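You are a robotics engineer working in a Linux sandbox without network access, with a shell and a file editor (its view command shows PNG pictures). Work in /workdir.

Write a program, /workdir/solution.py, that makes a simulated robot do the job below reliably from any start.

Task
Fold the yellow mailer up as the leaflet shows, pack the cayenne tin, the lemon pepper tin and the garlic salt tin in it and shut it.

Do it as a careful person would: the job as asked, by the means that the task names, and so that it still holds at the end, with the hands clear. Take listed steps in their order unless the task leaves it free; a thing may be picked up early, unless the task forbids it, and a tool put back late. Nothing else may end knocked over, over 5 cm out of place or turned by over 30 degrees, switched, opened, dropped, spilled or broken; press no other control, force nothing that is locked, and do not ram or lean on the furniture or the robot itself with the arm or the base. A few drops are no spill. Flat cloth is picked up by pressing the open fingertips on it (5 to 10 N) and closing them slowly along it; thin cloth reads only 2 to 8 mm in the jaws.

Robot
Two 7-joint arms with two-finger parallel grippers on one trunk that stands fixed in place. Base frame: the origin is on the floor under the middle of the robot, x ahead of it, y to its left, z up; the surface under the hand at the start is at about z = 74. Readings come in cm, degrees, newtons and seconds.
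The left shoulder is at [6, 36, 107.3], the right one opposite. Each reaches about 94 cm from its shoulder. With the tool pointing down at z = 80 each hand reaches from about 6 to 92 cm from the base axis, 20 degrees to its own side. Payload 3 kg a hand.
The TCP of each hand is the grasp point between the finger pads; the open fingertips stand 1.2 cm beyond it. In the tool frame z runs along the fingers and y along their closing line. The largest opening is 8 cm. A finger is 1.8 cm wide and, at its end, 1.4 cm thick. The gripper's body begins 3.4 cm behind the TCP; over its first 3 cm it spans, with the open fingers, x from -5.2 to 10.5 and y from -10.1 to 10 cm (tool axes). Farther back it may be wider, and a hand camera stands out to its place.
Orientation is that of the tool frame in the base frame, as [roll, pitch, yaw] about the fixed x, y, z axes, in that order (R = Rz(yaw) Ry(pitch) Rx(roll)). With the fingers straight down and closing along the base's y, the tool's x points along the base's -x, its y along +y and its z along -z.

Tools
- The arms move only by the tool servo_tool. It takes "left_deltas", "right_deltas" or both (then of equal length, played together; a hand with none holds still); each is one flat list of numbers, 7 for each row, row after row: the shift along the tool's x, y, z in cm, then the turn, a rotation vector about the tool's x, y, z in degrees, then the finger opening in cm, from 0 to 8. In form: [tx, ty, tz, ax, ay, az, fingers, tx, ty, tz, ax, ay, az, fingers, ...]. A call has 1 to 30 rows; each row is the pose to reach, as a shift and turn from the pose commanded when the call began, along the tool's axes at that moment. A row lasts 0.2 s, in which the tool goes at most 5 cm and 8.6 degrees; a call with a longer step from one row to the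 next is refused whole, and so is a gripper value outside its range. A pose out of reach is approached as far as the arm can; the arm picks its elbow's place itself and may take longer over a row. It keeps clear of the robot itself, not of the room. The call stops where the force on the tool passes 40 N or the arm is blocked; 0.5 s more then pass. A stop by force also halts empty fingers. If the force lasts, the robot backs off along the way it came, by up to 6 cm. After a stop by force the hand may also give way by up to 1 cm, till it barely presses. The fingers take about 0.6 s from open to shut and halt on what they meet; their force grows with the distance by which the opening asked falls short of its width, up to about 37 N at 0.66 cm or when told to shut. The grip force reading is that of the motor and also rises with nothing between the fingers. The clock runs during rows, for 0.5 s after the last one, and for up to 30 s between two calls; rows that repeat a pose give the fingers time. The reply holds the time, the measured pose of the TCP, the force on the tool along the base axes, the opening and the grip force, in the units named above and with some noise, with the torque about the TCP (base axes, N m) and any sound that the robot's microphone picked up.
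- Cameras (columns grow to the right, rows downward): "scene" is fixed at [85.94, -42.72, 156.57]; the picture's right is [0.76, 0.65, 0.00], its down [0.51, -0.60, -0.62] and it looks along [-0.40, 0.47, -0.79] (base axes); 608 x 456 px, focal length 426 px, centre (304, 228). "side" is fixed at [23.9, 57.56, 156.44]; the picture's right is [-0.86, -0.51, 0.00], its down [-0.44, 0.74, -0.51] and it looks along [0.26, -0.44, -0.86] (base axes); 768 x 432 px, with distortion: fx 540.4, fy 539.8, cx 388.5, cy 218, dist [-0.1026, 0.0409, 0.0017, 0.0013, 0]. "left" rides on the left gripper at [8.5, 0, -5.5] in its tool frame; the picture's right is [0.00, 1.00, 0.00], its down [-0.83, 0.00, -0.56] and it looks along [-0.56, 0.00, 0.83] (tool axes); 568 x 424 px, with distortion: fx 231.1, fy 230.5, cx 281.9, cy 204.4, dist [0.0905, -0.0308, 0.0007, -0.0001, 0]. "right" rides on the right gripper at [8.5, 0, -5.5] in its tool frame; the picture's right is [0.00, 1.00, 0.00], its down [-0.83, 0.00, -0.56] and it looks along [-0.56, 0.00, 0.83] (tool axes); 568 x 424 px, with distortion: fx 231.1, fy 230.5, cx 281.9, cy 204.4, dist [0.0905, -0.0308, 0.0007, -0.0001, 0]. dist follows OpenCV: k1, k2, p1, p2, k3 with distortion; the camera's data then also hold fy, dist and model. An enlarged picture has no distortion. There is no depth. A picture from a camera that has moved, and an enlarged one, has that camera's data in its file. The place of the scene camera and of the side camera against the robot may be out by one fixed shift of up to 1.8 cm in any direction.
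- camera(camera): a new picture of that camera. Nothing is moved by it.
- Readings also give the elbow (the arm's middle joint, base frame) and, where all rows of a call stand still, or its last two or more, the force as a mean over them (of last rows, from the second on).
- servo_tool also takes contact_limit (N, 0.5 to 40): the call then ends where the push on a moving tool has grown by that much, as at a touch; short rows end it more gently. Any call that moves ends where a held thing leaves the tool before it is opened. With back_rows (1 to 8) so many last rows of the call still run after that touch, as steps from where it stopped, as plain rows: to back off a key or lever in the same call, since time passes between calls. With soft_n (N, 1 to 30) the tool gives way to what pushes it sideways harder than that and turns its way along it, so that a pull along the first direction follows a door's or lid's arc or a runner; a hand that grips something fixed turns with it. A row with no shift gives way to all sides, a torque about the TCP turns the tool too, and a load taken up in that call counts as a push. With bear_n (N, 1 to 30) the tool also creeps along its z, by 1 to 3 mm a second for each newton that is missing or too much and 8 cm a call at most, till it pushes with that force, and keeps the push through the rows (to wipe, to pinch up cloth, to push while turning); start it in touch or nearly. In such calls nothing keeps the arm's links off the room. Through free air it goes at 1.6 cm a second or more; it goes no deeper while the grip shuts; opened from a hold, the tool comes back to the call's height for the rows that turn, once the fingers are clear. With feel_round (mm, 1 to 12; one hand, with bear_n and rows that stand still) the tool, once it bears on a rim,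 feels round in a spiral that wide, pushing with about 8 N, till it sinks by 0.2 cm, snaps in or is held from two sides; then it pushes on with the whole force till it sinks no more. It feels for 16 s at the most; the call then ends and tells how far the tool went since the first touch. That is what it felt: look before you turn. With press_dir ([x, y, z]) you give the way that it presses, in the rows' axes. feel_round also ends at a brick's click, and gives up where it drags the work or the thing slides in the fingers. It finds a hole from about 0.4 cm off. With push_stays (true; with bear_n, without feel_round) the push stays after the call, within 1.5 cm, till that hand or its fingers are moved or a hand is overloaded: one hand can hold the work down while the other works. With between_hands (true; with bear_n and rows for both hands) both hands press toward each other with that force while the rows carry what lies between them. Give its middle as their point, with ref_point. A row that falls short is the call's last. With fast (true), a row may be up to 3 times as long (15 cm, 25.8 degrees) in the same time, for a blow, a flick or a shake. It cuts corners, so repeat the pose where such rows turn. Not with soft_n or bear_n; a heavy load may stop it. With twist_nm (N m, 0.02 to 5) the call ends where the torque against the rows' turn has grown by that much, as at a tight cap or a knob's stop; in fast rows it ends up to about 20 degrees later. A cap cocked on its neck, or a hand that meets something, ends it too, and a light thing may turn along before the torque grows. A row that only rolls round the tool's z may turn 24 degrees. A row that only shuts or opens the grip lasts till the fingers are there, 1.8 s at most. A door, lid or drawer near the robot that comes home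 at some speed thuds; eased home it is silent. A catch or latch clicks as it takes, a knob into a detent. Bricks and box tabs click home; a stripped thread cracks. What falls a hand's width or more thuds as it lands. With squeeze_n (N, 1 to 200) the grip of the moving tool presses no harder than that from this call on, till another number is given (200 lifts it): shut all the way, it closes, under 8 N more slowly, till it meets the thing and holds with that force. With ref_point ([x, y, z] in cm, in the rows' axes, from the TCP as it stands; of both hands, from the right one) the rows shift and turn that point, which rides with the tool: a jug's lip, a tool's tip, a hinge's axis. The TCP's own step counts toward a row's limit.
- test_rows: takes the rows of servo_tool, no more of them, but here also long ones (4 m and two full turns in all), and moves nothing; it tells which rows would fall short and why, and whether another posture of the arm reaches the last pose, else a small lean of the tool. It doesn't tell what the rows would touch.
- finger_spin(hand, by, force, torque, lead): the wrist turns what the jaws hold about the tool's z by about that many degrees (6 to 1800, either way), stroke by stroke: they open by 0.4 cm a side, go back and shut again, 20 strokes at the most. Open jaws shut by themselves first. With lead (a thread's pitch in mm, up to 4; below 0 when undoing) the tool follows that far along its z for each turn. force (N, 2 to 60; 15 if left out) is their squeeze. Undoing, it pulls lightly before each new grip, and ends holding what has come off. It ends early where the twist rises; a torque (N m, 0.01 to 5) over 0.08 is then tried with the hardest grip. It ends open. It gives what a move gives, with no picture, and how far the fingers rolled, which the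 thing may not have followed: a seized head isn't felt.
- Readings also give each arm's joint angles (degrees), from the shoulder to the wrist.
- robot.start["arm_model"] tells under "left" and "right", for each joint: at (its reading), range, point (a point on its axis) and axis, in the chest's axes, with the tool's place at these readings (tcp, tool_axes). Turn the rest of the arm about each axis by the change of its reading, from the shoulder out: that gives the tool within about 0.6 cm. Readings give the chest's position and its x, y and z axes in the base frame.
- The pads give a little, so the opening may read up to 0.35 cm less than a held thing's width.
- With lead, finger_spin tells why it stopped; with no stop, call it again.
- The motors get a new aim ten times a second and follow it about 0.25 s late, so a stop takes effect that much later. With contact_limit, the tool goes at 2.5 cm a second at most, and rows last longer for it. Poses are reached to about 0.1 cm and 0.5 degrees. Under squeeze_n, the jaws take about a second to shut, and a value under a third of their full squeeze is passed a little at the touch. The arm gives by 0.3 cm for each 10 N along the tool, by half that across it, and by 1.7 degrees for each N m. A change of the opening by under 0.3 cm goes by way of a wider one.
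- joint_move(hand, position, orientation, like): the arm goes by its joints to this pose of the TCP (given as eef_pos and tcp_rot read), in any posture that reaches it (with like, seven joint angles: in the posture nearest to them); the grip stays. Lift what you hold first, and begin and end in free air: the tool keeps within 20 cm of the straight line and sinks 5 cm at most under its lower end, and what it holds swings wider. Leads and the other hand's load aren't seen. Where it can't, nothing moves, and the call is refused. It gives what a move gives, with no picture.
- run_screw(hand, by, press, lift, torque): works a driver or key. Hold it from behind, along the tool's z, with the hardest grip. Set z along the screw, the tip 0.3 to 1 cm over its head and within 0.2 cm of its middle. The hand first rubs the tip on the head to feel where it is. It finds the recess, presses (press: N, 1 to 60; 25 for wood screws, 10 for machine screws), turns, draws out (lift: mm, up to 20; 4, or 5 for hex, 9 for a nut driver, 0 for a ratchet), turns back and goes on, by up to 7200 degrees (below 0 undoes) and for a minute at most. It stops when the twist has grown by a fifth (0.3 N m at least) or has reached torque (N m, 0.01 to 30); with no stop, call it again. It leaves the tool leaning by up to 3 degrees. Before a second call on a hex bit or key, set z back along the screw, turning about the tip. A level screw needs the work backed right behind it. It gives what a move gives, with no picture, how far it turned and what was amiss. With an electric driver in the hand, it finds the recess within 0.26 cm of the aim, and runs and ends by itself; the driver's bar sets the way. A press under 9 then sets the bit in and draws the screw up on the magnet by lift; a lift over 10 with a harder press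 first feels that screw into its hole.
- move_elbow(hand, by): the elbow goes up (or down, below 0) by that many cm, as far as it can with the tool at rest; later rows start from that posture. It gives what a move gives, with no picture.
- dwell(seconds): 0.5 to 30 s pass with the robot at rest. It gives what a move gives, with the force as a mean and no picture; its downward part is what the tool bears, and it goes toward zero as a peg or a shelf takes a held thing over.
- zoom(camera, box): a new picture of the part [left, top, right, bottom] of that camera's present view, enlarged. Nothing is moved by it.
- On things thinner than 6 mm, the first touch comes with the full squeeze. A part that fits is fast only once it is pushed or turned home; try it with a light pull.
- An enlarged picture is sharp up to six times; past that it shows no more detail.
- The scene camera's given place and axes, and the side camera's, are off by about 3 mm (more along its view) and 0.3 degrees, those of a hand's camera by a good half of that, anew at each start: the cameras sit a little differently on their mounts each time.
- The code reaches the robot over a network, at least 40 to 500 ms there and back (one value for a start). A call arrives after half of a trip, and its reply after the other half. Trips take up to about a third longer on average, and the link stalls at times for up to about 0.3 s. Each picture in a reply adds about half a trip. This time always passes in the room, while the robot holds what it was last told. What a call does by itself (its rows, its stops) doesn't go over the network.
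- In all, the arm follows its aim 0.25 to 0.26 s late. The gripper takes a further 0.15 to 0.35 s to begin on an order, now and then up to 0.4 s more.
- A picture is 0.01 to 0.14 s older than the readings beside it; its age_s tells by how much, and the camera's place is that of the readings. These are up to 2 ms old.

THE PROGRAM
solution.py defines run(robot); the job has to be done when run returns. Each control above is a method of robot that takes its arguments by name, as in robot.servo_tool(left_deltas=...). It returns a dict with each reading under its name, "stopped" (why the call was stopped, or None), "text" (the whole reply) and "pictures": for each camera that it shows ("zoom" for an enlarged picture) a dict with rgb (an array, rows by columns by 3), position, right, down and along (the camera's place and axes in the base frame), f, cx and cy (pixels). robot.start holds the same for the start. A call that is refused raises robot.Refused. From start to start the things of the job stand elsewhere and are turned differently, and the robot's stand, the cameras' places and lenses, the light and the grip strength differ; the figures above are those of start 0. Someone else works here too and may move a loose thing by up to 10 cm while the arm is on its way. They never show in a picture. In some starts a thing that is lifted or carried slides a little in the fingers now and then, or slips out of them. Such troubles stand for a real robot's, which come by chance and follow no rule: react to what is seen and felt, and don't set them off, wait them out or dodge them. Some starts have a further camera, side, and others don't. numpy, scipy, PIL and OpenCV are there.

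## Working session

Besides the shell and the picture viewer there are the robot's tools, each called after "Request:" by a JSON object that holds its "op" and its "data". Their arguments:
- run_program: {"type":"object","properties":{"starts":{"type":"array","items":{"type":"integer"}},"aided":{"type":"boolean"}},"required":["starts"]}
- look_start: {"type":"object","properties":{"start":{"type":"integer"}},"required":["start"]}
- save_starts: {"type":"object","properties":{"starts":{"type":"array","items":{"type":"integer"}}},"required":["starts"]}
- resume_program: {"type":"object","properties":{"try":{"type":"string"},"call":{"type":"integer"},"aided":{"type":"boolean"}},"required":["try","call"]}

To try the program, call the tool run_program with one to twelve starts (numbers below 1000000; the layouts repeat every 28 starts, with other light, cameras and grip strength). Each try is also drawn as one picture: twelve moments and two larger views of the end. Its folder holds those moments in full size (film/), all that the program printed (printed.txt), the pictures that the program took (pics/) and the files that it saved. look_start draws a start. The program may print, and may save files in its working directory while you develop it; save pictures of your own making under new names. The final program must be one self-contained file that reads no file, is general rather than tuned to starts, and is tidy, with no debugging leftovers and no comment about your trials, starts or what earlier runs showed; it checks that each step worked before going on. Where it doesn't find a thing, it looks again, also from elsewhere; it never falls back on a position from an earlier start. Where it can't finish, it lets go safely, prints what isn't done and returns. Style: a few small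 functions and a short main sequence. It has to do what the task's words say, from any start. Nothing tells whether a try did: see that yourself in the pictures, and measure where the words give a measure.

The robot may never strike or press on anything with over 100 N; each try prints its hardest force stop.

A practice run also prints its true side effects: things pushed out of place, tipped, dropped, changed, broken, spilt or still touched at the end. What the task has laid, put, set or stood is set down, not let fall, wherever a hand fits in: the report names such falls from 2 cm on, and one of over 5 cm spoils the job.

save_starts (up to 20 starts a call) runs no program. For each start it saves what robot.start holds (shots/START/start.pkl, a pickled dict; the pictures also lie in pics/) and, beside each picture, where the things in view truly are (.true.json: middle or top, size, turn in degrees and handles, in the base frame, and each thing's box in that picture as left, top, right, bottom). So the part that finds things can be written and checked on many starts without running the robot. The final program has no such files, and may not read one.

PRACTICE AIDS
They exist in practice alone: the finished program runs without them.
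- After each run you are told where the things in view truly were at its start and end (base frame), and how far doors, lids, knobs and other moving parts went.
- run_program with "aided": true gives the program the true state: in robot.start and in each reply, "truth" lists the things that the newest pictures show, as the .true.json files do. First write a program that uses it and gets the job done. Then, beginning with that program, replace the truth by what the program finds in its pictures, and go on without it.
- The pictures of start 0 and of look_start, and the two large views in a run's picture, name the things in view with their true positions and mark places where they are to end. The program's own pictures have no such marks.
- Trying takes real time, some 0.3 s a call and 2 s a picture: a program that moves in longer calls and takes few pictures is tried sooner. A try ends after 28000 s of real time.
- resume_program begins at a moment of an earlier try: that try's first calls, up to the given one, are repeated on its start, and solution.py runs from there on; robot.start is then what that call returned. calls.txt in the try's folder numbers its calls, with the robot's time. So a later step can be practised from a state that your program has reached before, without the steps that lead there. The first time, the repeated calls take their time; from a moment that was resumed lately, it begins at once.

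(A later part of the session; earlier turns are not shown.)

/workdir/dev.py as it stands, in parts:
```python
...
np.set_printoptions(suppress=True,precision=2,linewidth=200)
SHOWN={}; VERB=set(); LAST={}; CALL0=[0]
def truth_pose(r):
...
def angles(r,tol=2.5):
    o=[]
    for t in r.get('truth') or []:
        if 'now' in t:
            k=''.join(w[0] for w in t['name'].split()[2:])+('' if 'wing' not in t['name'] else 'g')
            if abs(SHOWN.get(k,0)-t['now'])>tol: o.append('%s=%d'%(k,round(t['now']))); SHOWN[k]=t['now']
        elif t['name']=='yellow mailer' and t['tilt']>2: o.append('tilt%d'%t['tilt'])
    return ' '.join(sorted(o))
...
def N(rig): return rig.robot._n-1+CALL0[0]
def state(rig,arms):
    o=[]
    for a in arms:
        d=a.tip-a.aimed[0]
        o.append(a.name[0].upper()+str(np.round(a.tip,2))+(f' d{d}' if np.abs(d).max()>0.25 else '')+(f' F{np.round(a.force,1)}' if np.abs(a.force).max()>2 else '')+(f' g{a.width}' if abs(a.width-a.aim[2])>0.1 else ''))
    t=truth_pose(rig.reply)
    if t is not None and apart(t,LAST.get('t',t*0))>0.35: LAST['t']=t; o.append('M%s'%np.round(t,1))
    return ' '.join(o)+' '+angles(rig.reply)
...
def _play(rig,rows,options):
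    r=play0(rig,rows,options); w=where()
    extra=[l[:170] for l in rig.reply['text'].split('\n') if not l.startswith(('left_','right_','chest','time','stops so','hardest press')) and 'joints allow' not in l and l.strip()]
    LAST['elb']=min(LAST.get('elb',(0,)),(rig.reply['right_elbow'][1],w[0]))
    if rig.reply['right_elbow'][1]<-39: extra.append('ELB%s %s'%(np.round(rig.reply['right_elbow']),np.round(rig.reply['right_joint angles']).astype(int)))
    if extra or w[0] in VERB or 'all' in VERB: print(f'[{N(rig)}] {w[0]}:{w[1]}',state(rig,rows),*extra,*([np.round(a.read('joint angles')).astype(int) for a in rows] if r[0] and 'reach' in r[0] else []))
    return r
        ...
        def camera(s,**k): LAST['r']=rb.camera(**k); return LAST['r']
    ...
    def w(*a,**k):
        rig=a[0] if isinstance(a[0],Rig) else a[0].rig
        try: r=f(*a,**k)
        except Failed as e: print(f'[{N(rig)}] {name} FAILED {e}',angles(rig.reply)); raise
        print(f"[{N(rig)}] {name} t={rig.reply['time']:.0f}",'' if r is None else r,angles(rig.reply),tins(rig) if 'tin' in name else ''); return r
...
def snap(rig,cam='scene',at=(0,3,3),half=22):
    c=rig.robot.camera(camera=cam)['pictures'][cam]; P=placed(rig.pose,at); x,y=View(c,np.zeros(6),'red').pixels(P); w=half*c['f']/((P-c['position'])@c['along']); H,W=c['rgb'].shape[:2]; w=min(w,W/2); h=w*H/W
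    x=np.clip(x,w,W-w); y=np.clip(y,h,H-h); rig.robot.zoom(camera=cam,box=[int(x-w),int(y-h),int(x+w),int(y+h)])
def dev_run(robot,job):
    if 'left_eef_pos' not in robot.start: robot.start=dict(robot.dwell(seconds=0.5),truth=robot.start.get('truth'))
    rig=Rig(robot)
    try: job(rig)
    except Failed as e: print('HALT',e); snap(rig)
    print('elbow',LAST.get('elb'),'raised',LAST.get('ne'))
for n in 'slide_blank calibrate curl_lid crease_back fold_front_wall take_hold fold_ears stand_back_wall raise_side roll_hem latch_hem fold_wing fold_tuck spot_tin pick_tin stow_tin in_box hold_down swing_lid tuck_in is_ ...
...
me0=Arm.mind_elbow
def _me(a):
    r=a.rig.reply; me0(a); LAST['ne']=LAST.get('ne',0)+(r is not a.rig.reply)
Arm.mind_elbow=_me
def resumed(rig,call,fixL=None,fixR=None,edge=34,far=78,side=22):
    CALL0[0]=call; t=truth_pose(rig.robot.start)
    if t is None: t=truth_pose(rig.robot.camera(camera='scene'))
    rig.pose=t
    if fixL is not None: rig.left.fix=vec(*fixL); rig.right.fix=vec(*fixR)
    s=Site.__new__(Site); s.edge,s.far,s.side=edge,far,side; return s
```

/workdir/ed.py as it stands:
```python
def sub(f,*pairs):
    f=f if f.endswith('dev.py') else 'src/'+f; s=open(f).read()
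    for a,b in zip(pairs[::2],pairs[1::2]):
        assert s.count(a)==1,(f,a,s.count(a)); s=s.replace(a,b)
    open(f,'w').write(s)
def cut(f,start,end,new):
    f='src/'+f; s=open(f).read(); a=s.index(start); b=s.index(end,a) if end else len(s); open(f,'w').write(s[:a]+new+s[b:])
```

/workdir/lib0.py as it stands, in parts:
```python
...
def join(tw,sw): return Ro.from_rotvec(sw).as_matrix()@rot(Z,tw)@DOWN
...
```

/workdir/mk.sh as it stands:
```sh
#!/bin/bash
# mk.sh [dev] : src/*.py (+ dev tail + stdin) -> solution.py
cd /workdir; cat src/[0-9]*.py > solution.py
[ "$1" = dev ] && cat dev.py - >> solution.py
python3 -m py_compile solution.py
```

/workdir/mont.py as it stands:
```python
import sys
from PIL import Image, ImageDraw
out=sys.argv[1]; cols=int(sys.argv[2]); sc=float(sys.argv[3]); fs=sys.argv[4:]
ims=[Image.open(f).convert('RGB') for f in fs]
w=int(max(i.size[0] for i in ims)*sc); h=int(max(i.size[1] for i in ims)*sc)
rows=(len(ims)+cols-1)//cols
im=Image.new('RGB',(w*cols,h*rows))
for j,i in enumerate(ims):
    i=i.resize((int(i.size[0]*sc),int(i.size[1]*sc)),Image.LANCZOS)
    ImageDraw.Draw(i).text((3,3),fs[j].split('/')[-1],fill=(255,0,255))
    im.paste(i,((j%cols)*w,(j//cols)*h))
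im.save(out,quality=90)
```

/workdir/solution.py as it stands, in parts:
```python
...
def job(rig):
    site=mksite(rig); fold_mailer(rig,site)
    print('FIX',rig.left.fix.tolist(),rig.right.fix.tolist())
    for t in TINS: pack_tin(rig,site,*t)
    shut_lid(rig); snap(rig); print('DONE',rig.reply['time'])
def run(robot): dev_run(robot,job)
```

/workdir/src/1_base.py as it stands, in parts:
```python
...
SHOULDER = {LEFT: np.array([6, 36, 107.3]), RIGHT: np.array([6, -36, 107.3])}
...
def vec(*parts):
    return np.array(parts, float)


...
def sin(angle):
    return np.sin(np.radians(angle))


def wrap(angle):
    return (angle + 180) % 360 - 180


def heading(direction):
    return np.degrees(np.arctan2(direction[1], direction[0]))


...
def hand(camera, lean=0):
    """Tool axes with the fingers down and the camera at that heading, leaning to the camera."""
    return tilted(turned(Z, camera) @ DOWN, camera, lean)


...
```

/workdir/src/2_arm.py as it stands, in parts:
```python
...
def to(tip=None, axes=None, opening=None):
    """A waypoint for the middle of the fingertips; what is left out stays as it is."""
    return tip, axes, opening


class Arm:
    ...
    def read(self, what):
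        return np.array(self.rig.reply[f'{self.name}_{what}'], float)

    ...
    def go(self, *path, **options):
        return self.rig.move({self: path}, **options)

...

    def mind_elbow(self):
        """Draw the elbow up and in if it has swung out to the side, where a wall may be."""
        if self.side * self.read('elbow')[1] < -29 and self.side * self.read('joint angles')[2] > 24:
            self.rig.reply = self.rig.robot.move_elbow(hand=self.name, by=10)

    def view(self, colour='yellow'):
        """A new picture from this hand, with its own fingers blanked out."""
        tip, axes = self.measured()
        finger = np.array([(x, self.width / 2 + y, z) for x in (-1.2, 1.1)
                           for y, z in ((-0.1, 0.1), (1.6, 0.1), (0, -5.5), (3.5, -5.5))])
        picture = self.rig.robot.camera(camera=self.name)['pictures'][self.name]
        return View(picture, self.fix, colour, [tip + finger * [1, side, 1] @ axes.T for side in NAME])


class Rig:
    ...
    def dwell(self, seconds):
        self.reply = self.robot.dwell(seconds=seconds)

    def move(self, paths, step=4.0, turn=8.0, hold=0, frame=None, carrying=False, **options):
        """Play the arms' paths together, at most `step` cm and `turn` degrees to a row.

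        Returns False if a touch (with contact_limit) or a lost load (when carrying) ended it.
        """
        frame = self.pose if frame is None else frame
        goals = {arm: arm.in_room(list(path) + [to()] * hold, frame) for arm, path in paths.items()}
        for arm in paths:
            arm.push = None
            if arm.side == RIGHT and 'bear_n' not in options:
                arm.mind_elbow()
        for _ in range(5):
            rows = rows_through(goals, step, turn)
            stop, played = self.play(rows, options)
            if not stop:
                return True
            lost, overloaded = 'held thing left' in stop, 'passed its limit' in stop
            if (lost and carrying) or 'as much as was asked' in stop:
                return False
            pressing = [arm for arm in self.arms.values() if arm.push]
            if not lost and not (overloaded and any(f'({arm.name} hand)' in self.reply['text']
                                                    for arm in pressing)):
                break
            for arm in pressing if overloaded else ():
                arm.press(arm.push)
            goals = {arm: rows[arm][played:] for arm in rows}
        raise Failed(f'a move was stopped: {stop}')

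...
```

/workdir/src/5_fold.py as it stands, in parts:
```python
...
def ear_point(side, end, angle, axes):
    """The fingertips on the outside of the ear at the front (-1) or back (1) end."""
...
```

View /workdir/runs/085_start8/film.png

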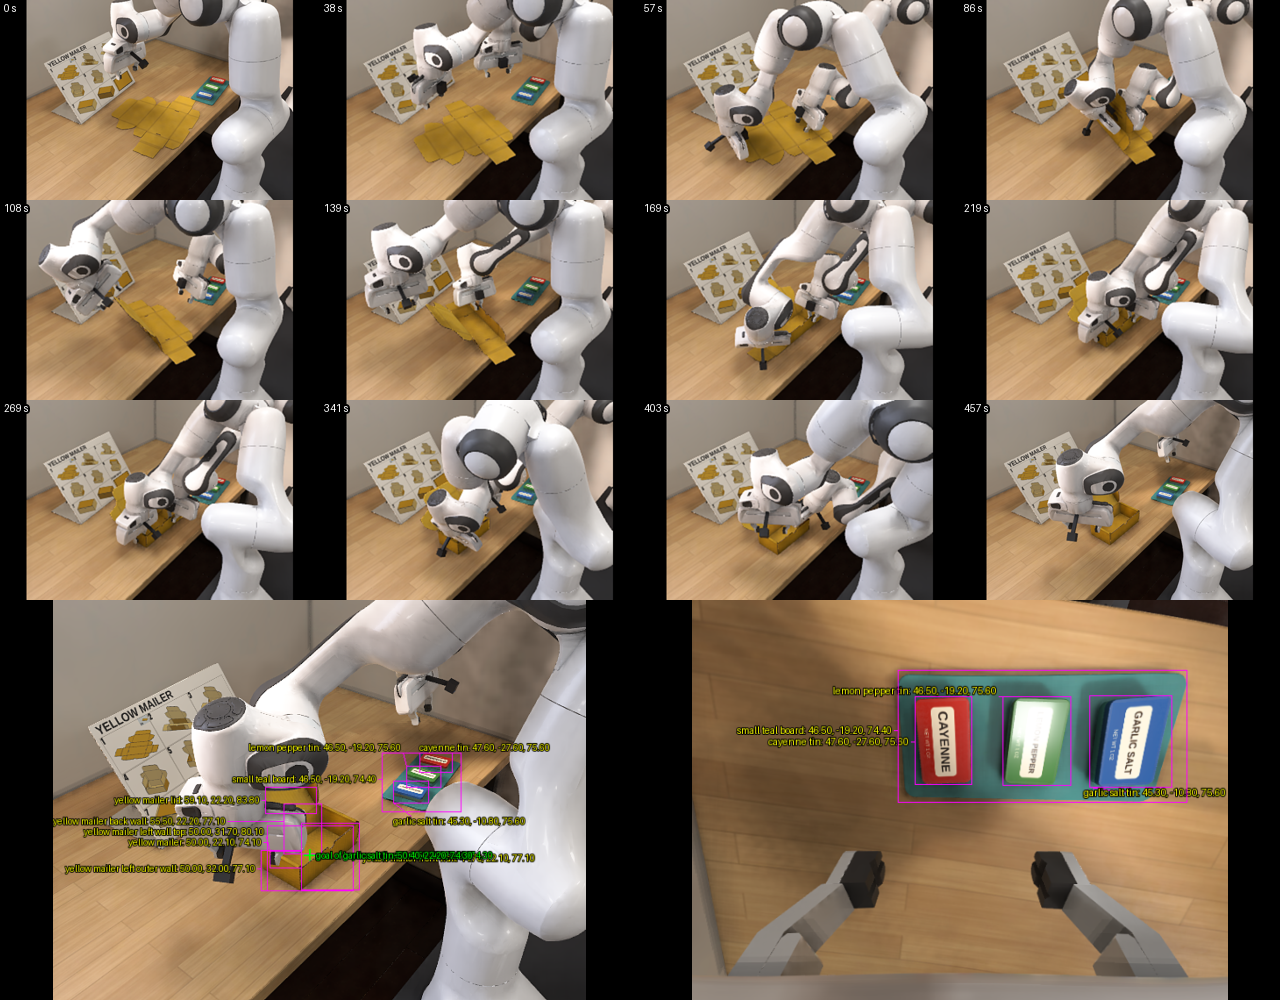

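```bash
cd /workdir; python3 - <<'E'
from ed import *
cut('2_arm.py','    def mind_elbow(self):','    def view(self','''    def mind_elbow(self, goals):
        """Draw the elbow up and in if these goals would swing it far out, where a wall may be."""
        wrists = np.array([tip - 22 * axes[:, 2] for tip, axes, _ in (self.aim, *goals)])
        elbow, shoulder = self.read('elbow'), SHOULDER[self.side]
        swing = wrap(heading(wrists[0] - shoulder) - heading(elbow - shoulder))
        outward = self.side * sin(swing) * np.hypot(*(elbow - shoulder)[:2])
        if outward > 4 and (-self.side * (elbow[1] + 0.5 * (wrists[:, 1] - wrists[0, 1]))).max() > 34:
            self.rig.reply = self.rig.robot.move_elbow(hand=self.name, by=15)

''')
sub('2_arm.py','arm.mind_elbow()','arm.mind_elbow(goals[arm])')
sub('dev.py',"def _me(a):\n    r=a.rig.reply; me0(a); LAST['ne']=LAST.get('ne',0)+(r is not a.rig.reply)","""def _me(a,g):
    r=a.rig.reply; me0(a,g)
    if r is not a.rig.reply: LAST['ne']=LAST.get('ne',0)+1; jlog(a.rig,'RAISE')""",
"SHOWN={};","""say=print; LOG=open('log.txt','w'); JL=open('joints.txt','w')
def print(*a): say(*a,file=LOG,flush=True)
def jlog(rig,tag):
    r=rig.reply; f=lambda v:' '.join('%4d'%round(x) for x in v)
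    say('%3d %-16s L'%(N(rig),tag[:16]),f(r['left_joint angles']),' R',f(r['right_joint angles']),' E',f(r['right_elbow']),file=JL,flush=True)
SHOWN={};""",
"    LAST['elb']=min","    jlog(rig,w[0]); LAST['elb']=min",
"except Failed as e: print('HALT',e); snap(rig)\n    print('elbow'","except Failed as e: print('HALT',e); say('HALT',N(rig),e); snap(rig)\n    say('elbow'")
E
sed -i "s/print('DONE'/say('DONE'/" full.txt; ./mk.sh dev < full.txt
```

```text
(no output)
```

Request:
{"op": "run_program", "data": {"starts": [8,2], "aided": true}}

```text
start 8: the program ran to its end; ended at 458 s after 182 calls; force stops 0; side effects: none; picture: runs/086_start8/film.png
truly, at the start (base frame, cm): yellow mailer middle [47.9, 16.0, 74.2], turned -79.0 degrees; cayenne tin middle [47.6, -27.7, 75.6], turned 11.0 degrees; yellow mailer inside top [48.3, 16.1, 74.3], turned -79.0 degrees; lemon pepper tin middle [46.5, -19.2, 75.7], turned 6.0 degrees; garlic salt tin middle [45.3, -10.8, 75.7], turned 12.0 degrees; yellow mailer left lid wing middle [61.6, 29.7, 74.2], turned to 0.0 degrees (shut 90.0, open 0.0); yellow mailer lid middle [63.7, 19.1, 74.2], turned to -0.0 degrees (shut 90.0, open 0.0); yellow mailer tuck flap middle [71.1, 20.5, 74.2], turned to 0.0 degrees (shut 90.0, open 0.0); yellow mailer back wall middle [55.9, 17.6, 74.2], turned to -0.0 degrees (shut 90.0, open 0.0); yellow mailer left back ear middle [53.5, 29.1, 74.2], turned to 0.0 degrees (shut 90.0, open 0.0); yellow mailer right lid wing middle [65.8, 8.4, 74.2], turned to 0.0 degrees (shut 90.0, open 0.0); yellow mailer left outer wall middle [45.5, 28.6, 74.2], turned to -0.0 degrees (shut 90.0, open 0.0); yellow mailer leaflet middle [89.5, 22.3, 87.3], turned -81.0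 degrees; yellow mailer right back ear middle [58.0, 6.0, 74.2], turned to -0.0 degrees (shut 90.0, open 0.0); yellow mailer left wall top middle [44.8, 31.8, 74.2], turned to -0.0 degrees (shut 90.0, open 0.0); yellow mailer left inner wall middle [44.2, 34.9, 74.2], turned to -0.0 degrees (shut 90.0, open 0.0)
truly, at the end (base frame, cm): yellow mailer middle [50.0, 22.0, 74.1], turned -90.0 degrees; cayenne tin middle [47.6, -27.6, 75.6], turned 11.0 degrees; yellow mailer inside top [50.4, 22.0, 74.3], turned -90.0 degrees; lemon pepper tin middle [46.5, -19.2, 75.6], turned 6.0 degrees; garlic salt tin middle [45.3, -10.8, 75.6], turned 12.0 degrees; small teal board middle [46.5, -19.2, 74.4], turned 8.0 degrees; yellow mailer left wall top middle [50.0, 31.6, 80.1], turned to 85.7 degrees (shut 90.0, open 0.0); yellow mailer left front ear middle [46.9, 31.5, 77.1], turned to 89.4 degrees (shut 90.0, open 0.0); yellow mailer left lid wing middle [57.5, 30.5, 85.2], turned to 97.3 degrees (shut 90.0, open 0.0); yellow mailer left outer wall middle [50.0, 31.9, 77.1], turned to 89.5 degrees (shut 90.0, open 0.0); yellow mailer left inner wall middle [50.0, 31.2, 77.2], turned to 93.5 degrees (shut 90.0, open 0.0); yellow mailer left back ear middle [53.2, 31.6, 77.2], turned to 89.4 degrees (shut 90.0, open 0.0); yellow mailer front wall middle [44.6, 22.0, 77.1], turned to 86.2 degrees (shut 90.0, open 0.0); yellow mailer lid middle [59.1, 22.1, 83.8], turned to -34.0 degrees (shut 90.0, open 0.0); yellow mailer tuck flap middle [62.1, 22.1, 90.1], turned to 47.4 degrees (shut 90.0, open 0.0); yellow mailer back wall middle [55.5, 22.0, 77.1], turned to 83.1 degrees (shut 90.0, open 0.0)
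truly, parts that move: yellow mailer left lid wing turns from 90 (shut) to 0 (open) degrees: 0 at the start, 0 to 172 on the way, 97.3 at the end; yellow mailer lid turns from 90 (shut) to 0 (open) degrees: -0 at the start, -62.1 to 31.3 on the way, -34 at the end; yellow mailer tuck flap turns from 90 (shut) to 0 (open) degrees: 0 at the start, -0.4 to 93.1 on the way, 47.4 at the end; yellow mailer back wall turns from 90 (shut) to 0 (open) degrees: -0 at the start, -0 to 143.9 on the way, 83.1 at the end; yellow mailer left back ear turns from 90 (shut) to 0 (open) degrees: 0 at the start, -21 to 143 on the way, 89.4 at the end; yellow mailer right lid wing turns from 90 (shut) to 0 (open) degrees: 0 at the start, -5 to 172 on the way, 98.8 at the end; yellow mailer left outer wall turns from 90 (shut) to 0 (open) degrees: -0 at the start, -0 to 90.3 on the way, 89.5 at the end; yellow mailer right back ear turns from 90 (shut) to 0 (open) degrees: -0 at the start, -21 to 145.1 on the way, 89.4 at the end
HALT 180 a move was stopped: stopped in row 5 (right hand): the arm was blocked (forearm on something outside); the commanded pose is now the measured one
elbow (-43.63, 'pick_tin') raised 2

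start 2: the program ran to its end; ended at 142 s after 67 calls; force stops 1, the hardest at 43 N; side effects: fry mailer front is still touched; fry mailer left back ear is still touched; picture: runs/086_start2/film.png
truly, at the start (base frame, cm): yellow mailer middle [58.0, 17.5, 74.1], turned -17.0 degrees; cayenne tin middle [67.7, -23.8, 75.6], turned 36.0 degrees; yellow mailer inside top [58.1, 17.9, 74.3], turned -17.0 degrees; lemon pepper tin middle [63.0, -16.7, 75.6], turned 31.0 degrees; garlic salt tin middle [58.3, -9.5, 75.6], turned 37.0 degrees; small teal board middle [63.0, -16.7, 74.4], turned 33.0 degrees; yellow mailer back wall middle [60.3, 25.3, 74.1], turned to -0.0 degrees (shut 90.0, open 0.0); yellow mailer lid middle [62.6, 32.8, 74.1], turned to -0.0 degrees (shut 90.0, open 0.0); yellow mailer left lid wing middle [52.3, 36.0, 74.1], turned to 0.0 degrees (shut 90.0, open 0.0); yellow mailer left back ear middle [49.1, 28.5, 74.1], turned to 0.0 degrees (shut 90.0, open 0.0); yellow mailer tuck flap middle [64.9, 40.1, 74.1], turned to -0.0 degrees (shut 90.0, open 0.0); yellow mailer right lid wing middle [73.0, 29.7, 74.1], turned to 0.0 degrees (shut 90.0, open 0.0); yellow mailer right back ear middle [71.5, 21.7, 74.1], turned to 0.0 degrees (shut 90.0, open 0.0); yellow mailer left outer wall middle [45.7, 21.2, 74.1], turned to -0.0 degrees (shut 90.0, open 0.0); yellow mailer right outer wall middle [70.2, 13.8, 74.1], turned to -0.0 degrees (shut 90.0, open 0.0); yellow mailer leaflet middle [88.7, 25.4, 87.3], turned -79.0 degrees
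truly, at the end (base frame, cm): yellow mailer middle [49.7, 23.4, 74.2], turned -89.0 degrees; cayenne tin middle [67.7, -23.8, 75.6], turned 36.0 degrees; yellow mailer inside top [50.1, 23.4, 74.4], turned -89.0 degrees; lemon pepper tin middle [63.0, -16.7, 75.6], turned 31.0 degrees; garlic salt tin middle [58.3, -9.5, 75.6], turned 37.0 degrees; yellow mailer left back ear middle [52.9, 34.7, 77.0], turned to 39.8 degrees (shut 90.0, open 0.0); yellow mailer right front ear middle [44.9, 11.5, 76.9], turned to 0.0 degrees (shut 90.0, open 0.0); yellow mailer left outer wall middle [49.4, 36.2, 74.2], turned to -1.9 degrees (shut 90.0, open 0.0); yellow mailer left wall top middle [49.3, 39.5, 74.2], turned to 1.3 degrees (shut 90.0, open 0.0); yellow mailer front wall middle [44.6, 23.3, 77.2], turned to 90.4 degrees (shut 90.0, open 0.0); yellow mailer left inner wall middle [49.3, 42.7, 74.2], turned to 0.9 degrees (shut 90.0, open 0.0); yellow mailer left front ear middle [46.6, 33.1, 77.1], turned to 81.7 degrees (shut 90.0, open 0.0); yellow mailer left lid wing middle [56.2, 34.3, 84.7], turned to -1.5 degrees (shut 90.0, open 0.0); yellow mailer right outer wall middle [50.0, 10.6, 74.2], turned to 0.9 degrees (shut 90.0, open 0.0); yellow mailer right wall top middle [50.1, 7.3, 74.2], turned to 0.0 degrees (shut 90.0, open 0.0); yellow mailer right back ear middle [55.1, 11.8, 76.9], turned to -5.4 degrees (shut 90.0, open 0.0)
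truly, parts that move: yellow mailer back wall turns from 90 (shut) to 0 (open) degrees: -0 at the start, -0 to 143.7 on the way, 71.5 at the end; yellow mailer lid turns from 90 (shut) to 0 (open) degrees: -0 at the start, -56.3 to 31.4 on the way, -28.2 at the end; yellow mailer left lid wing turns from 90 (shut) to 0 (open) degrees: 0 at the start, -1.5 to 0.2 on the way, -1.5 at the end; yellow mailer left back ear turns from 90 (shut) to 0 (open) degrees: 0 at the start, -20.4 to 40.2 on the way, 39.8 at the end; yellow mailer tuck flap turns from 90 (shut) to 0 (open) degrees: -0 at the start, -0.5 to 7.6 on the way, -0.5 at the end; yellow mailer right lid wing turns from 90 (shut) to 0 (open) degrees: 0 at the start, 0 to 0 on the way, 0 at the end; yellow mailer right back ear turns from 90 (shut) to 0 (open) degrees: 0 at the start, -20.4 to 0 on the way, -5.4 at the end; yellow mailer left outer wall turns from 90 (shut) to 0 (open) degrees: -0 at the start, -1.9 to 0.2 on the way, -1.9 at the end
HALT 65 a move was stopped: stopped in row 13 (left hand): the force on the tool passed its limit at 43 N (the readings are from after the stop); the commanded pose is now the measured one
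elbow (-40.34, 'pinch') raised 1
```

```bash
cd /workdir; awk 'NR==1||$2!=p||/RAISE|spot|pick/{print} {p=$2}' runs/086_start8/joints.txt | cut -c1-130; tail -12 runs/086_start2/log.txt
```

```text
  1 overlook         L   12  -31    8  141    5   70   17  R   10  -25    7  147    4   58   15  E    0  -36  139
  4 slide_blank      L    3   24    0  143    1   13    2  R   26   30   13  132  -19   20   56  E   26  -24  131
  9 overlook         L   16  -31    4  141    2   69   19  R    7  -25   10  147    5   58   14  E    0  -36  139
 11 calibrate        L    8  -12  -10  148   -3   44   -8  R   24   19   30  117  -13   48   70  E   20  -25  135
 20 pin_blank        L   10   18  -23  129   13   35 -131  R   23   39   29  108  -31   16    4  E   28  -22  127
 25 curl_lid         L    3   34  -14  126   21   22 -137  R   32   52   19  102  -36    6    7  E   30  -18  120
 40 crease_back      L   -8   30    0  125   45   57 -153  R   32   52   19  102  -35    6    7  E   30  -18  121
 48 fold_back_wall   L   -2    4  -11  125   11   57 -128  R   13   26   34  128  -27   18    0  E   25  -27  133
 50 fold_front_wall  L   -3   13  -13  119   35   78  -53  R   13   26   34  128  -27   18   -1  E   25  -27  133
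 54 pinch            L   -8   39  -13  108   42   72  -67  R  -25   67   70  108  -38   37 -116  E   37  -42  117
 55 RAISE            L   -8   39  -13  108   42   72  -67  R   24   31   14  106   48   41 -168  E   27  -25  130
 56 pinch            L   -8   39  -13  108   42   72  -67  R   28   41   15  101   50   35 -169  E   28  -21  126
 58 fold_front_wall  L   10    9  -25  124    5   48  -37  R   28   41   15  101   50   35 -170  E   29  -22  126
 61 carry            L    9    9  -25  124    5   48  -37  R   60   40   -5  109   52   19  -82  E   20  -14  126
 63 perch            L   15  -18  -22  162  -12   35  -51  R   60   40   -5  109   52   19  -81  E   20  -13  126
 65 fold_ears        L  114  -33 -116  162   53  -16 -108  R   60   40   -5  109   52   19  -81  E   20  -13  126
 71 stand_back_wall  L  164  -16 -163  143  -12   23   11  R   60   40   -5  109   51   19  -81  E   20  -13  126
 74 raise_side       L   75  -55 -110  136  -34   49  -98  R   60   40   -5  109   51   19  -81  E   20  -13  126
 80 roll_hem         L   94  -31 -112  146   -1   31  -17  R   58   40   -3  110   50   18  -80  E   20  -14  126
 84 latch_hem        L  154  -23 -156  146  -36   16   31  R   58   40   -3  110   50   18  -80  E   20  -14  126
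 99 fold_mailer      L   72  -13  -80  157  -27   28   16  R   58   40   -3  109   50   18  -80  E   20  -13  126
100 pinch            L   83  -47 -101  154  -49   34  -65  R   58   40   -3  109   50   18  -80  E   20  -13  126
103 let_go           L  101  -46 -120  151  -58   22  -57  R   58   41   -3  109   50   18  -80  E   21  -13  126
105 perch            L  101  -46 -120  151  -58   22  -57  R   83   19  -32  121   15   44  -14  E   12  -20  135
106 take_hold        L  101  -46 -120  151  -58   22  -57  R   83   19  -32  121   15   44  -14  E   12  -20  135
107 carry            L   93  -48 -118  151  -56   26  -66  R   83   19  -32  121   15   44  -14  E   12  -20  135
109 perch            L   93  -48 -118  151  -56   26  -66  R   82   25  -30  112   16   48  -12  E   13  -17  133
111 fold_ears        L   93  -48 -118  151  -56   26  -66  R   76   40  -16  117   35    6  -14  E   15  -11  126
117 raise_side       L   92  -48 -118  151  -56   27  -66  R  -14   38   50  136    8    2  -72  E   30  -35  129
118 RAISE            L   92  -48 -118  151  -57   27  -65  R   17   26   26  130   67   15 -115  E   25  -27  133
119 raise_side       L   81  -59 -114  149  -47   35  -79  R   18   31   25  126   69   13 -118  E   26  -26  130
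124 roll_hem         L   92  -48 -118  151  -57   26  -65  R   44   32    6  113   56   20   -2  E   23  -19  130
129 latch_hem        L   92  -48 -118  151  -57   26  -65  R   68   54  -20   84   22   46   41  E   19   -9  120
139 fold_wing        L   92  -48 -118  151  -57   26  -65  R   17   49   32  103   32    0  -71  E   32  -23  123
147 pinch            L   92  -48 -118  151  -57   26  -65  R  106   52  -51  106   30   29   46  E    4   -7  123
150 let_go           L   93  -48 -119  150  -57   27  -65  R   97   59  -44  100   32   25   44  E    8   -5  119
152 perch            L   49  -33  -68  158  -44   45  -36  R   97   59  -44  100   32   25   44  E    8   -5  118
153 take_hold        L   49  -33  -68  158  -44   45  -36  R   97   59  -44  100   32   25   45  E    8   -5  118
154 carry            L   49  -33  -68  158  -44   45  -36  R   97   52  -42  114   34   15   38  E    8   -7  122
156 perch            L   55  -31  -63  160  -42   44  -27  R   97   52  -42  114   34   16   38  E    8   -7  122
158 fold_wing        L   99  -62 -116  131  -35   24  -68  R   97   52  -42  114   34   15   38  E    8   -7  122
166 fold_tuck        L   80  -56  -90  136  -26   41  -64  R   97   52  -42  114   33   15   38  E    8   -7  122
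167 pinch            L  138  -47 -116   95  -36   82  -58  R   97   52  -42  114   33   15   39  E    8   -7  122
170 fold_tuck        L  134  -30 -130  129 -103   19    0  R   97   52  -42  114   33   15   39  E    8   -7  122
174 let_go           L  114  -27 -102  128  -43   43  -51  R   96   52  -42  114   33   16   39  E    8   -7  122
176 spot_tin         L  114  -27 -102  128  -43   43  -51  R  146   36 -126  145   32   62   -3  E   -2  -22  136
178 watch_box        L   47  -42  -72  156  -44   46  -48  R  146   35 -126  145   32   62   -3  E   -2  -22  136
180 pick_tin         L   47  -42  -73  156  -43   46  -48  R  134  -26 -120  127  -24   61   20  E   23  -44  134
[20] pin_blank lookl moved 0.15 err [-0.12  0.12 -0.32] 
[23] pin_blank lookl moved 0.05 err [-0.1   0.07 -0.33] 
[35] curl_lid t=58  l=8 
[43] crease_back t=85 True bw=80 l=-28 lbe=-8 rbe=-8 
[45] fold_front_wall lookr moved 0.29 err [ 0.01  0.   -0.16] 
[47] fold_front_wall lookr moved 0.06 err [-0.02 -0.01 -0.28] 
[50] pinch:615 R[ 9.43 -9.79 14.74] M[ 50.4  23.2 -18.2] bw=72 tilt43 ELB[ 36. -40. 119.] [ -23   63   67  107  -29   36 -122]
[56] fold_front_wall t=119  fw=88 
[60] bring lookl moved 0.28 err [ 0.13  0.05 -0.16] 
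[65] fold_ears:796 L[-13.03   2.76   3.16] M[ 49.6  23.4 -88.4] fw=90 lbe=39 lfe=82 stopped in row 13 (left hand): the force on the tool passed its limit at 43 N (the readings are from after the stop); the commanded pose is now the measured one
[65] fold_ears FAILED a move was stopped: stopped in row 13 (left hand): the force on the tool passed its limit at 43 N (the readings are from after the stop); the commanded pose is now the measured one 
HALT a move was stopped: stopped in row 13 (left hand): the force on the tool passed its limit at 43 N (the readings are from after the stop); the commanded pose is now the measured one
```

```bash
cd /workdir; ls runs/086_start2/pics | tail -3;  python3 mont.py pics/b.jpg 2 1 $(ls runs/086_start2/pics/*zoom*.png | tail -1) $(ls runs/086_start2/film/* | tail -1)
```

```text
085_scene.png
086_zoom.json
086_zoom.png
```

View /workdir/pics/b.jpg

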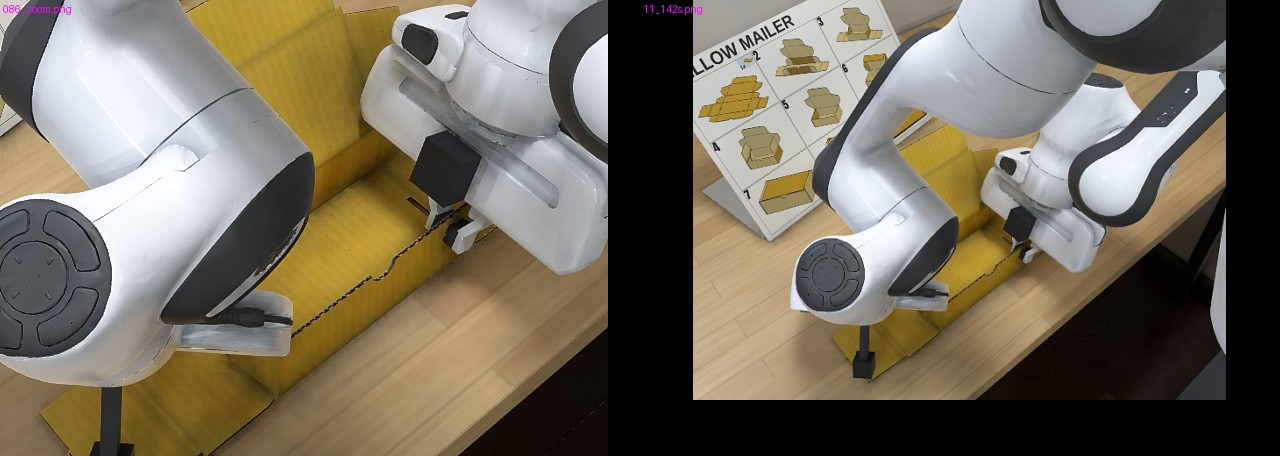

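```bash
cd /workdir; nproc; for d in runs/085_start8 runs/086_start8 runs/086_start2; do ls -l --time-style=full-iso $d | awk '{print $7,$9}' | sort | sed -n '2,3p;$p' | tr '\n' ' '; echo; done; tail -8 runs/086_start2/joints.txt; grep -n "def ears" -A32 lib0.py | head -70
```

```text
2
00:00:00.000000000 calls.txt 00:00:00.000000000 film.png 23:59:54.172473123 v025_pin_blank.pkl 
00:00:00.000000000 calls.txt 00:00:00.000000000 film.png 00:38:12.004763873 film 
00:00:00.000000000 calls.txt 00:00:00.000000000 film.png 00:24:21.060763873 film 
 57 carry            L   -1    8  -14  124    3   48  -35  R   52   39    4  111   42   15  -75  E   22  -15  126
 58 carry            L   -1    8  -14  124    3   48  -35  R   52   40    4  110   42   15  -75  E   22  -15  126
 59 perch            L    7  -17  -13  162   -6   35  -55  R   51   40    4  110   42   15  -76  E   22  -15  126
 61 fold_ears        L   48   19  -42  155  104   24 -137  R   51   40    4  110   42   15  -75  E   22  -15  126
 62 fold_ears        L   50   24  -39  146   98   25 -124  R   51   40    4  111   42   15  -76  E   22  -15  126
 63 fold_ears        L   41   28  -43  143   90   32 -128  R   51   40    4  110   42   15  -75  E   22  -15  126
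 64 fold_ears        L   35   35  -38  130   98   39 -129  R   51   40    4  110   42   15  -75  E   22  -15  126
 65 fold_ears        L   39   28  -39  140  104   36 -136  R   51   39    4  112   42   16  -76  E   22  -15  127
213:def ears(b,sg,hold=2,which=(-1,1)):
214-    h='left' if sg<0 else 'right'; G=lambda w,**k: b.go(**{h:w},**k)
215-    for fb,beta,emax,ln in ((-1,90,132,20),(1,84,150,30)):
216-        if fb not in which: continue
217-        R=hand(-90+45*sg,ln)
218-        E=lambda e: earpt(sg,fb,e,R,beta,r=3.3 if fb<0 else np.interp(e,[50,110],[3.9,2.9]),z=3.2 if fb<0 else np.interp(e,[30,90],[3.0,2.6]))
219-        s0=E(0)+fb*((1.9 if sg<0 else 1.4) if fb>0 else 0.8)*Y
220-        G([(s0+sg*4*X+(8*Z if fb<0 else 0),R,0),(s0+sg*4*X,),(s0,)],tag='at')
221-        G([(E(e),) for e in np.linspace(0,emax,16)],step=1,hold=hold,tag='ear')
222-        G([(E(e),) for e in range(emax,60,-20)]+[(A([17*sg,0,3.2]),)],step=1,tag='off')
223-def lidframe(bw,phi):
224-    O=vz(5.15,0.14)+5.91*vz(*cs(bw)); c,s=cs(90-phi); return O,vz(c,s),vz(-s,c)
225-def wing(b,sg,phi=35,nend=0.0):
226-    h='left' if sg<0 else 'right'; G=lambda w,**k: b.go(**{h:w},**k)
227-    O,S,N=lidframe(83,phi); R=hand(-90+70*sg,40); P=lambda u,s,n:(O+u*sg*X+s*S+n*N,R,0)
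228-    G([P(19,5,2),P(17.5,4.2,-2),P(14.2,4.2,-2)],tag='behind')
229-    for p in ((13.5,4.2,1),(12.3,4.3,3.5),(10,4.5,5),(7.5,4.5,4.4),(6,4.5,2.2),(5.5,4.5,1.0),(5.5,4.5,nend)): G(P(*p),step=0.8,tag='w')
230-    G([P(6,4.5,2.2),P(7.5,4.5,4.2),P(12,5,5),P(17,6,5)],step=1.2,tag='off')
231-def tuckgrip(phi,t,u=4.5,r=2.2,bw=86,sg=1):
232-    O,S,N=lidframe(bw,phi); return O+u*sg*X+9.96*S+r*(cs(t)[0]*S+cs(t)[1]*N),tilt(hand(90-90*sg),90,phi-t)
233-def tuck(b,sg,phi=35):
234-    h='left' if sg<0 else 'right'; G=lambda w,**k: b.go(**{h:w},**k)
235-    p,R=tuckgrip(phi,0,sg=sg,bw=84)
236-    G([(A([20*sg,8,22]),),(p-5*R[:,2],R,6),(p,)],tag='over'); G((None,None,0),hold=4,tag='shut')
237-    for f,t in ((45,30),(53,60),(58,85),(60,108)): G(tuckgrip(f,t,sg=sg),step=0.8,turn=5,tag='t%d'%t)
238-    G([tuckgrip(f,t,sg=sg) for f,t in ((52,80),(46,60))],turn=5,tag='back')
239-    p,R,_=b.pose(h); G((None,None,4),hold=3,tag='open'); G((p-6*R[:,2],),tag='off')
240-def show(b,t,s='left'):
241-    th={x['name'][14:]:x.get('now') for x in b.last['truth']}; print('    ',t,[th.get(k) for k in ('back wall',s+' wall top',s+' inner wall',s+' outer wall',s+' back ear')])
242-def side(b,sg,vw=-1.0):
243-    h,k=('left','right') if sg<0 else ('right','left'); G=lambda w,**kw: b.go(**{h:w},**kw); K=lambda w,**kw: b.go(**{k:w},**kw)
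244-    o=sg*X; H=9.82*o+0.14*Z-2.0*Y; p0=b.pose(k)[0]; up=5 if sg<0 else 3.9
245-    G([(A([27*sg,-2.5,6]),hand(heading(o),30),0)])
```

```bash
cd /workdir; ./mk.sh dev <<'E'
def job(rig):
    resumed(rig,64); rig.pose=vec(50.05,23.9,-90.2) if 0 else rig.pose
    say(rig.pose); arm=rig.left; arm.aim=(*arm.aim[:2],0); axes=hand(-135,30); say(arm.tip,ear_point(-1,1,0,axes)+1.9*Y,angles(rig.robot.dwell(seconds=0.5)))
    rig.robot.camera(camera='right')
    for i,a in enumerate(np.linspace(0,150,16)):
        arm.go(to(ear_point(-1,1,a,axes),axes),step=1,contact_limit=12)
        say(int(a),state(rig,[arm]),np.round(arm.force,1))
        if i in (2,4,6,8): rig.robot.camera(camera='right')
        if np.linalg.norm(arm.force)>10: break
    rig.robot.camera(camera='right')
def run(robot): dev_run(robot,job)
E
```

```text
(no output)
```

Request:
{"op": "resume_program", "data": {"try": "086_start2", "call": 64, "aided": true}}

```text
start 2: the program ran to its end; ended at 147 s after 13 calls; force stops 0; side effects: fry mailer front is still touched; fry mailer left back ear is still touched; picture: runs/087_start2/film.png
truly, at the start (base frame, cm): yellow mailer middle [58.0, 17.5, 74.1], turned -17.0 degrees; cayenne tin middle [67.7, -23.8, 75.6], turned 36.0 degrees; yellow mailer inside top [58.1, 17.9, 74.3], turned -17.0 degrees; lemon pepper tin middle [63.0, -16.7, 75.6], turned 31.0 degrees; garlic salt tin middle [58.3, -9.5, 75.6], turned 37.0 degrees; small teal board middle [63.0, -16.7, 74.4], turned 33.0 degrees; yellow mailer back wall middle [60.3, 25.3, 74.1], turned to -0.0 degrees (shut 90.0, open 0.0); yellow mailer lid middle [62.6, 32.8, 74.1], turned to -0.0 degrees (shut 90.0, open 0.0); yellow mailer left lid wing middle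 [52.3, 36.0, 74.1], turned to 0.0 degrees (shut 90.0, open 0.0); yellow mailer left back ear middle [49.1, 28.5, 74.1], turned to 0.0 degrees (shut 90.0, open 0.0); yellow mailer tuck flap middle [64.9, 40.1, 74.1], turned to -0.0 degrees (shut 90.0, open 0.0); yellow mailer right lid wing middle [73.0, 29.7, 74.1], turned to 0.0 degrees (shut 90.0, open 0.0); yellow mailer right back ear middle [71.5, 21.7, 74.1], turned to 0.0 degrees (shut 90.0, open 0.0); yellow mailer left outer wall middle [45.7, 21.2, 74.1], turned to -0.0 degrees (shut 90.0, open 0.0); yellow mailer right outer wall middle [70.2, 13.8, 74.1], turned to -0.0 degrees (shut 90.0, open 0.0); yellow mailer leaflet middle [88.7, 25.4, 87.3], turned -79.0 degrees
truly, at the end (base frame, cm): yellow mailer middle [49.6, 24.2, 74.2], turned -87.0 degrees; cayenne tin middle [67.7, -23.8, 75.6], turned 36.0 degrees; yellow mailer inside top [50.0, 24.2, 74.4], turned -87.0 degrees; lemon pepper tin middle [63.0, -16.7, 75.6], turned 31.0 degrees; garlic salt tin middle [58.3, -9.5, 75.6], turned 37.0 degrees; yellow mailer left back ear middle [52.6, 35.6, 76.9], turned to 35.9 degrees (shut 90.0, open 0.0); yellow mailer right front ear middle [45.1, 12.2, 76.9], turned to 0.1 degrees (shut 90.0, open 0.0); yellow mailer left outer wall middle [49.0, 37.0, 74.2], turned to -1.7 degrees (shut 90.0, open 0.0); yellow mailer left wall top middle [48.9, 40.3, 74.1], turned to 1.4 degrees (shut 90.0, open 0.0); yellow mailer front wall middle [44.5, 23.9, 77.1], turned to 90.1 degrees (shut 90.0, open 0.0); yellow mailer left front ear middle [46.3, 33.8, 77.1], turned to 83.0 degrees (shut 90.0, open 0.0); yellow mailer left lid wing middle [55.8, 35.3, 84.7], turned to -1.5 degrees (shut 90.0, open 0.0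); yellow mailer left inner wall middle [48.7, 43.4, 74.2], turned to -0.0 degrees (shut 90.0, open 0.0); yellow mailer right outer wall middle [50.2, 11.4, 74.2], turned to 0.5 degrees (shut 90.0, open 0.0); yellow mailer right wall top middle [50.4, 8.1, 74.2], turned to -0.0 degrees (shut 90.0, open 0.0); yellow mailer right back ear middle [55.3, 12.7, 77.0], turned to -6.7 degrees (shut 90.0, open 0.0)
truly, parts that move: yellow mailer back wall turns from 90 (shut) to 0 (open) degrees: -0 at the start, -0 to 144.8 on the way, 72.2 at the end; yellow mailer lid turns from 90 (shut) to 0 (open) degrees: -0 at the start, -56.6 to 34.4 on the way, -28.2 at the end; yellow mailer left lid wing turns from 90 (shut) to 0 (open) degrees: 0 at the start, -5.1 to 0.3 on the way, -1.5 at the end; yellow mailer left back ear turns from 90 (shut) to 0 (open) degrees: 0 at the start, -23.2 to 35.9 on the way, 35.9 at the end; yellow mailer tuck flap turns from 90 (shut) to 0 (open) degrees: -0 at the start, -1.2 to 8.1 on the way, -1.1 at the end; yellow mailer right lid wing turns from 90 (shut) to 0 (open) degrees: 0 at the start, 0 to 0 on the way, 0 at the end; yellow mailer right back ear turns from 90 (shut) to 0 (open) degrees: 0 at the start, -23.2 to 0 on the way, -6.7 at the end; yellow mailer left outer wall turns from 90 (shut) to 0 (open) degrees: -0 at the start, -1.7 to 0.3 on the way, -1.7 at the end
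[ 50.19  24.03 -89.99]
[-13.67   9.11   3.12] [-13.84   8.99   3.  ] fw=89 lbe=-6 lfe=83 rbe=-7
0 L[-13.76   7.65   3.31]  [-0.4  0.8  0.2]
10 L[-13.88   6.45   3.23] F[-2.   0.1  5.2] lbe=13 llwg=-4 [-2.   0.1  5.2]
20 L[-13.79   5.71   3.14] F[-2.7  0.3  4.9] lbe=18 [-2.7  0.3  4.9]
30 L[-13.57   4.92   3.02] F[-1.9 -0.3  4. ] lbe=26 [-1.9 -0.3  4. ]
40 L[-13.55   4.21   2.98] F[-2.1  4.1  2. ] M[ 50.   24.1 -89. ] lbe=29 [-2.1  4.1  2. ]
50 L[-13.58   3.35   3.03] F[-5.2  5.   3.9] M[ 49.7  24.2 -87.5]  [-5.2  5.   3.9]
60 L[-13.39   2.91   3.05] d[-0.36  0.18  0.25] F[-7.2  6.9  4.8] lbe=36 llwg=-2 [-7.2  6.9  4.8]
elbow (-15.28, 'dev_run') raised None
```

```bash
cd /workdir; python3 - <<'E'
import glob,cv2,numpy as np
f=sorted(glob.glob('runs/087*/pics/*right.png'))[-5:]; print(f)
ims=[cv2.resize(cv2.imread(x)[40:240,130:430],None,fx=2,fy=2,interpolation=cv2.INTER_CUBIC) for x in f]
ims+= [ims[0]*0]*(6-len(ims))
cv2.imwrite('pics/b.jpg',np.vstack([np.hstack(ims[i:i+2]) for i in (0,2,4)]))
E
```

```text
['runs/087_start2/pics/086_right.png', 'runs/087_start2/pics/091_right.png', 'runs/087_start2/pics/094_right.png', 'runs/087_start2/pics/097_right.png', 'runs/087_start2/pics/098_right.png']
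```

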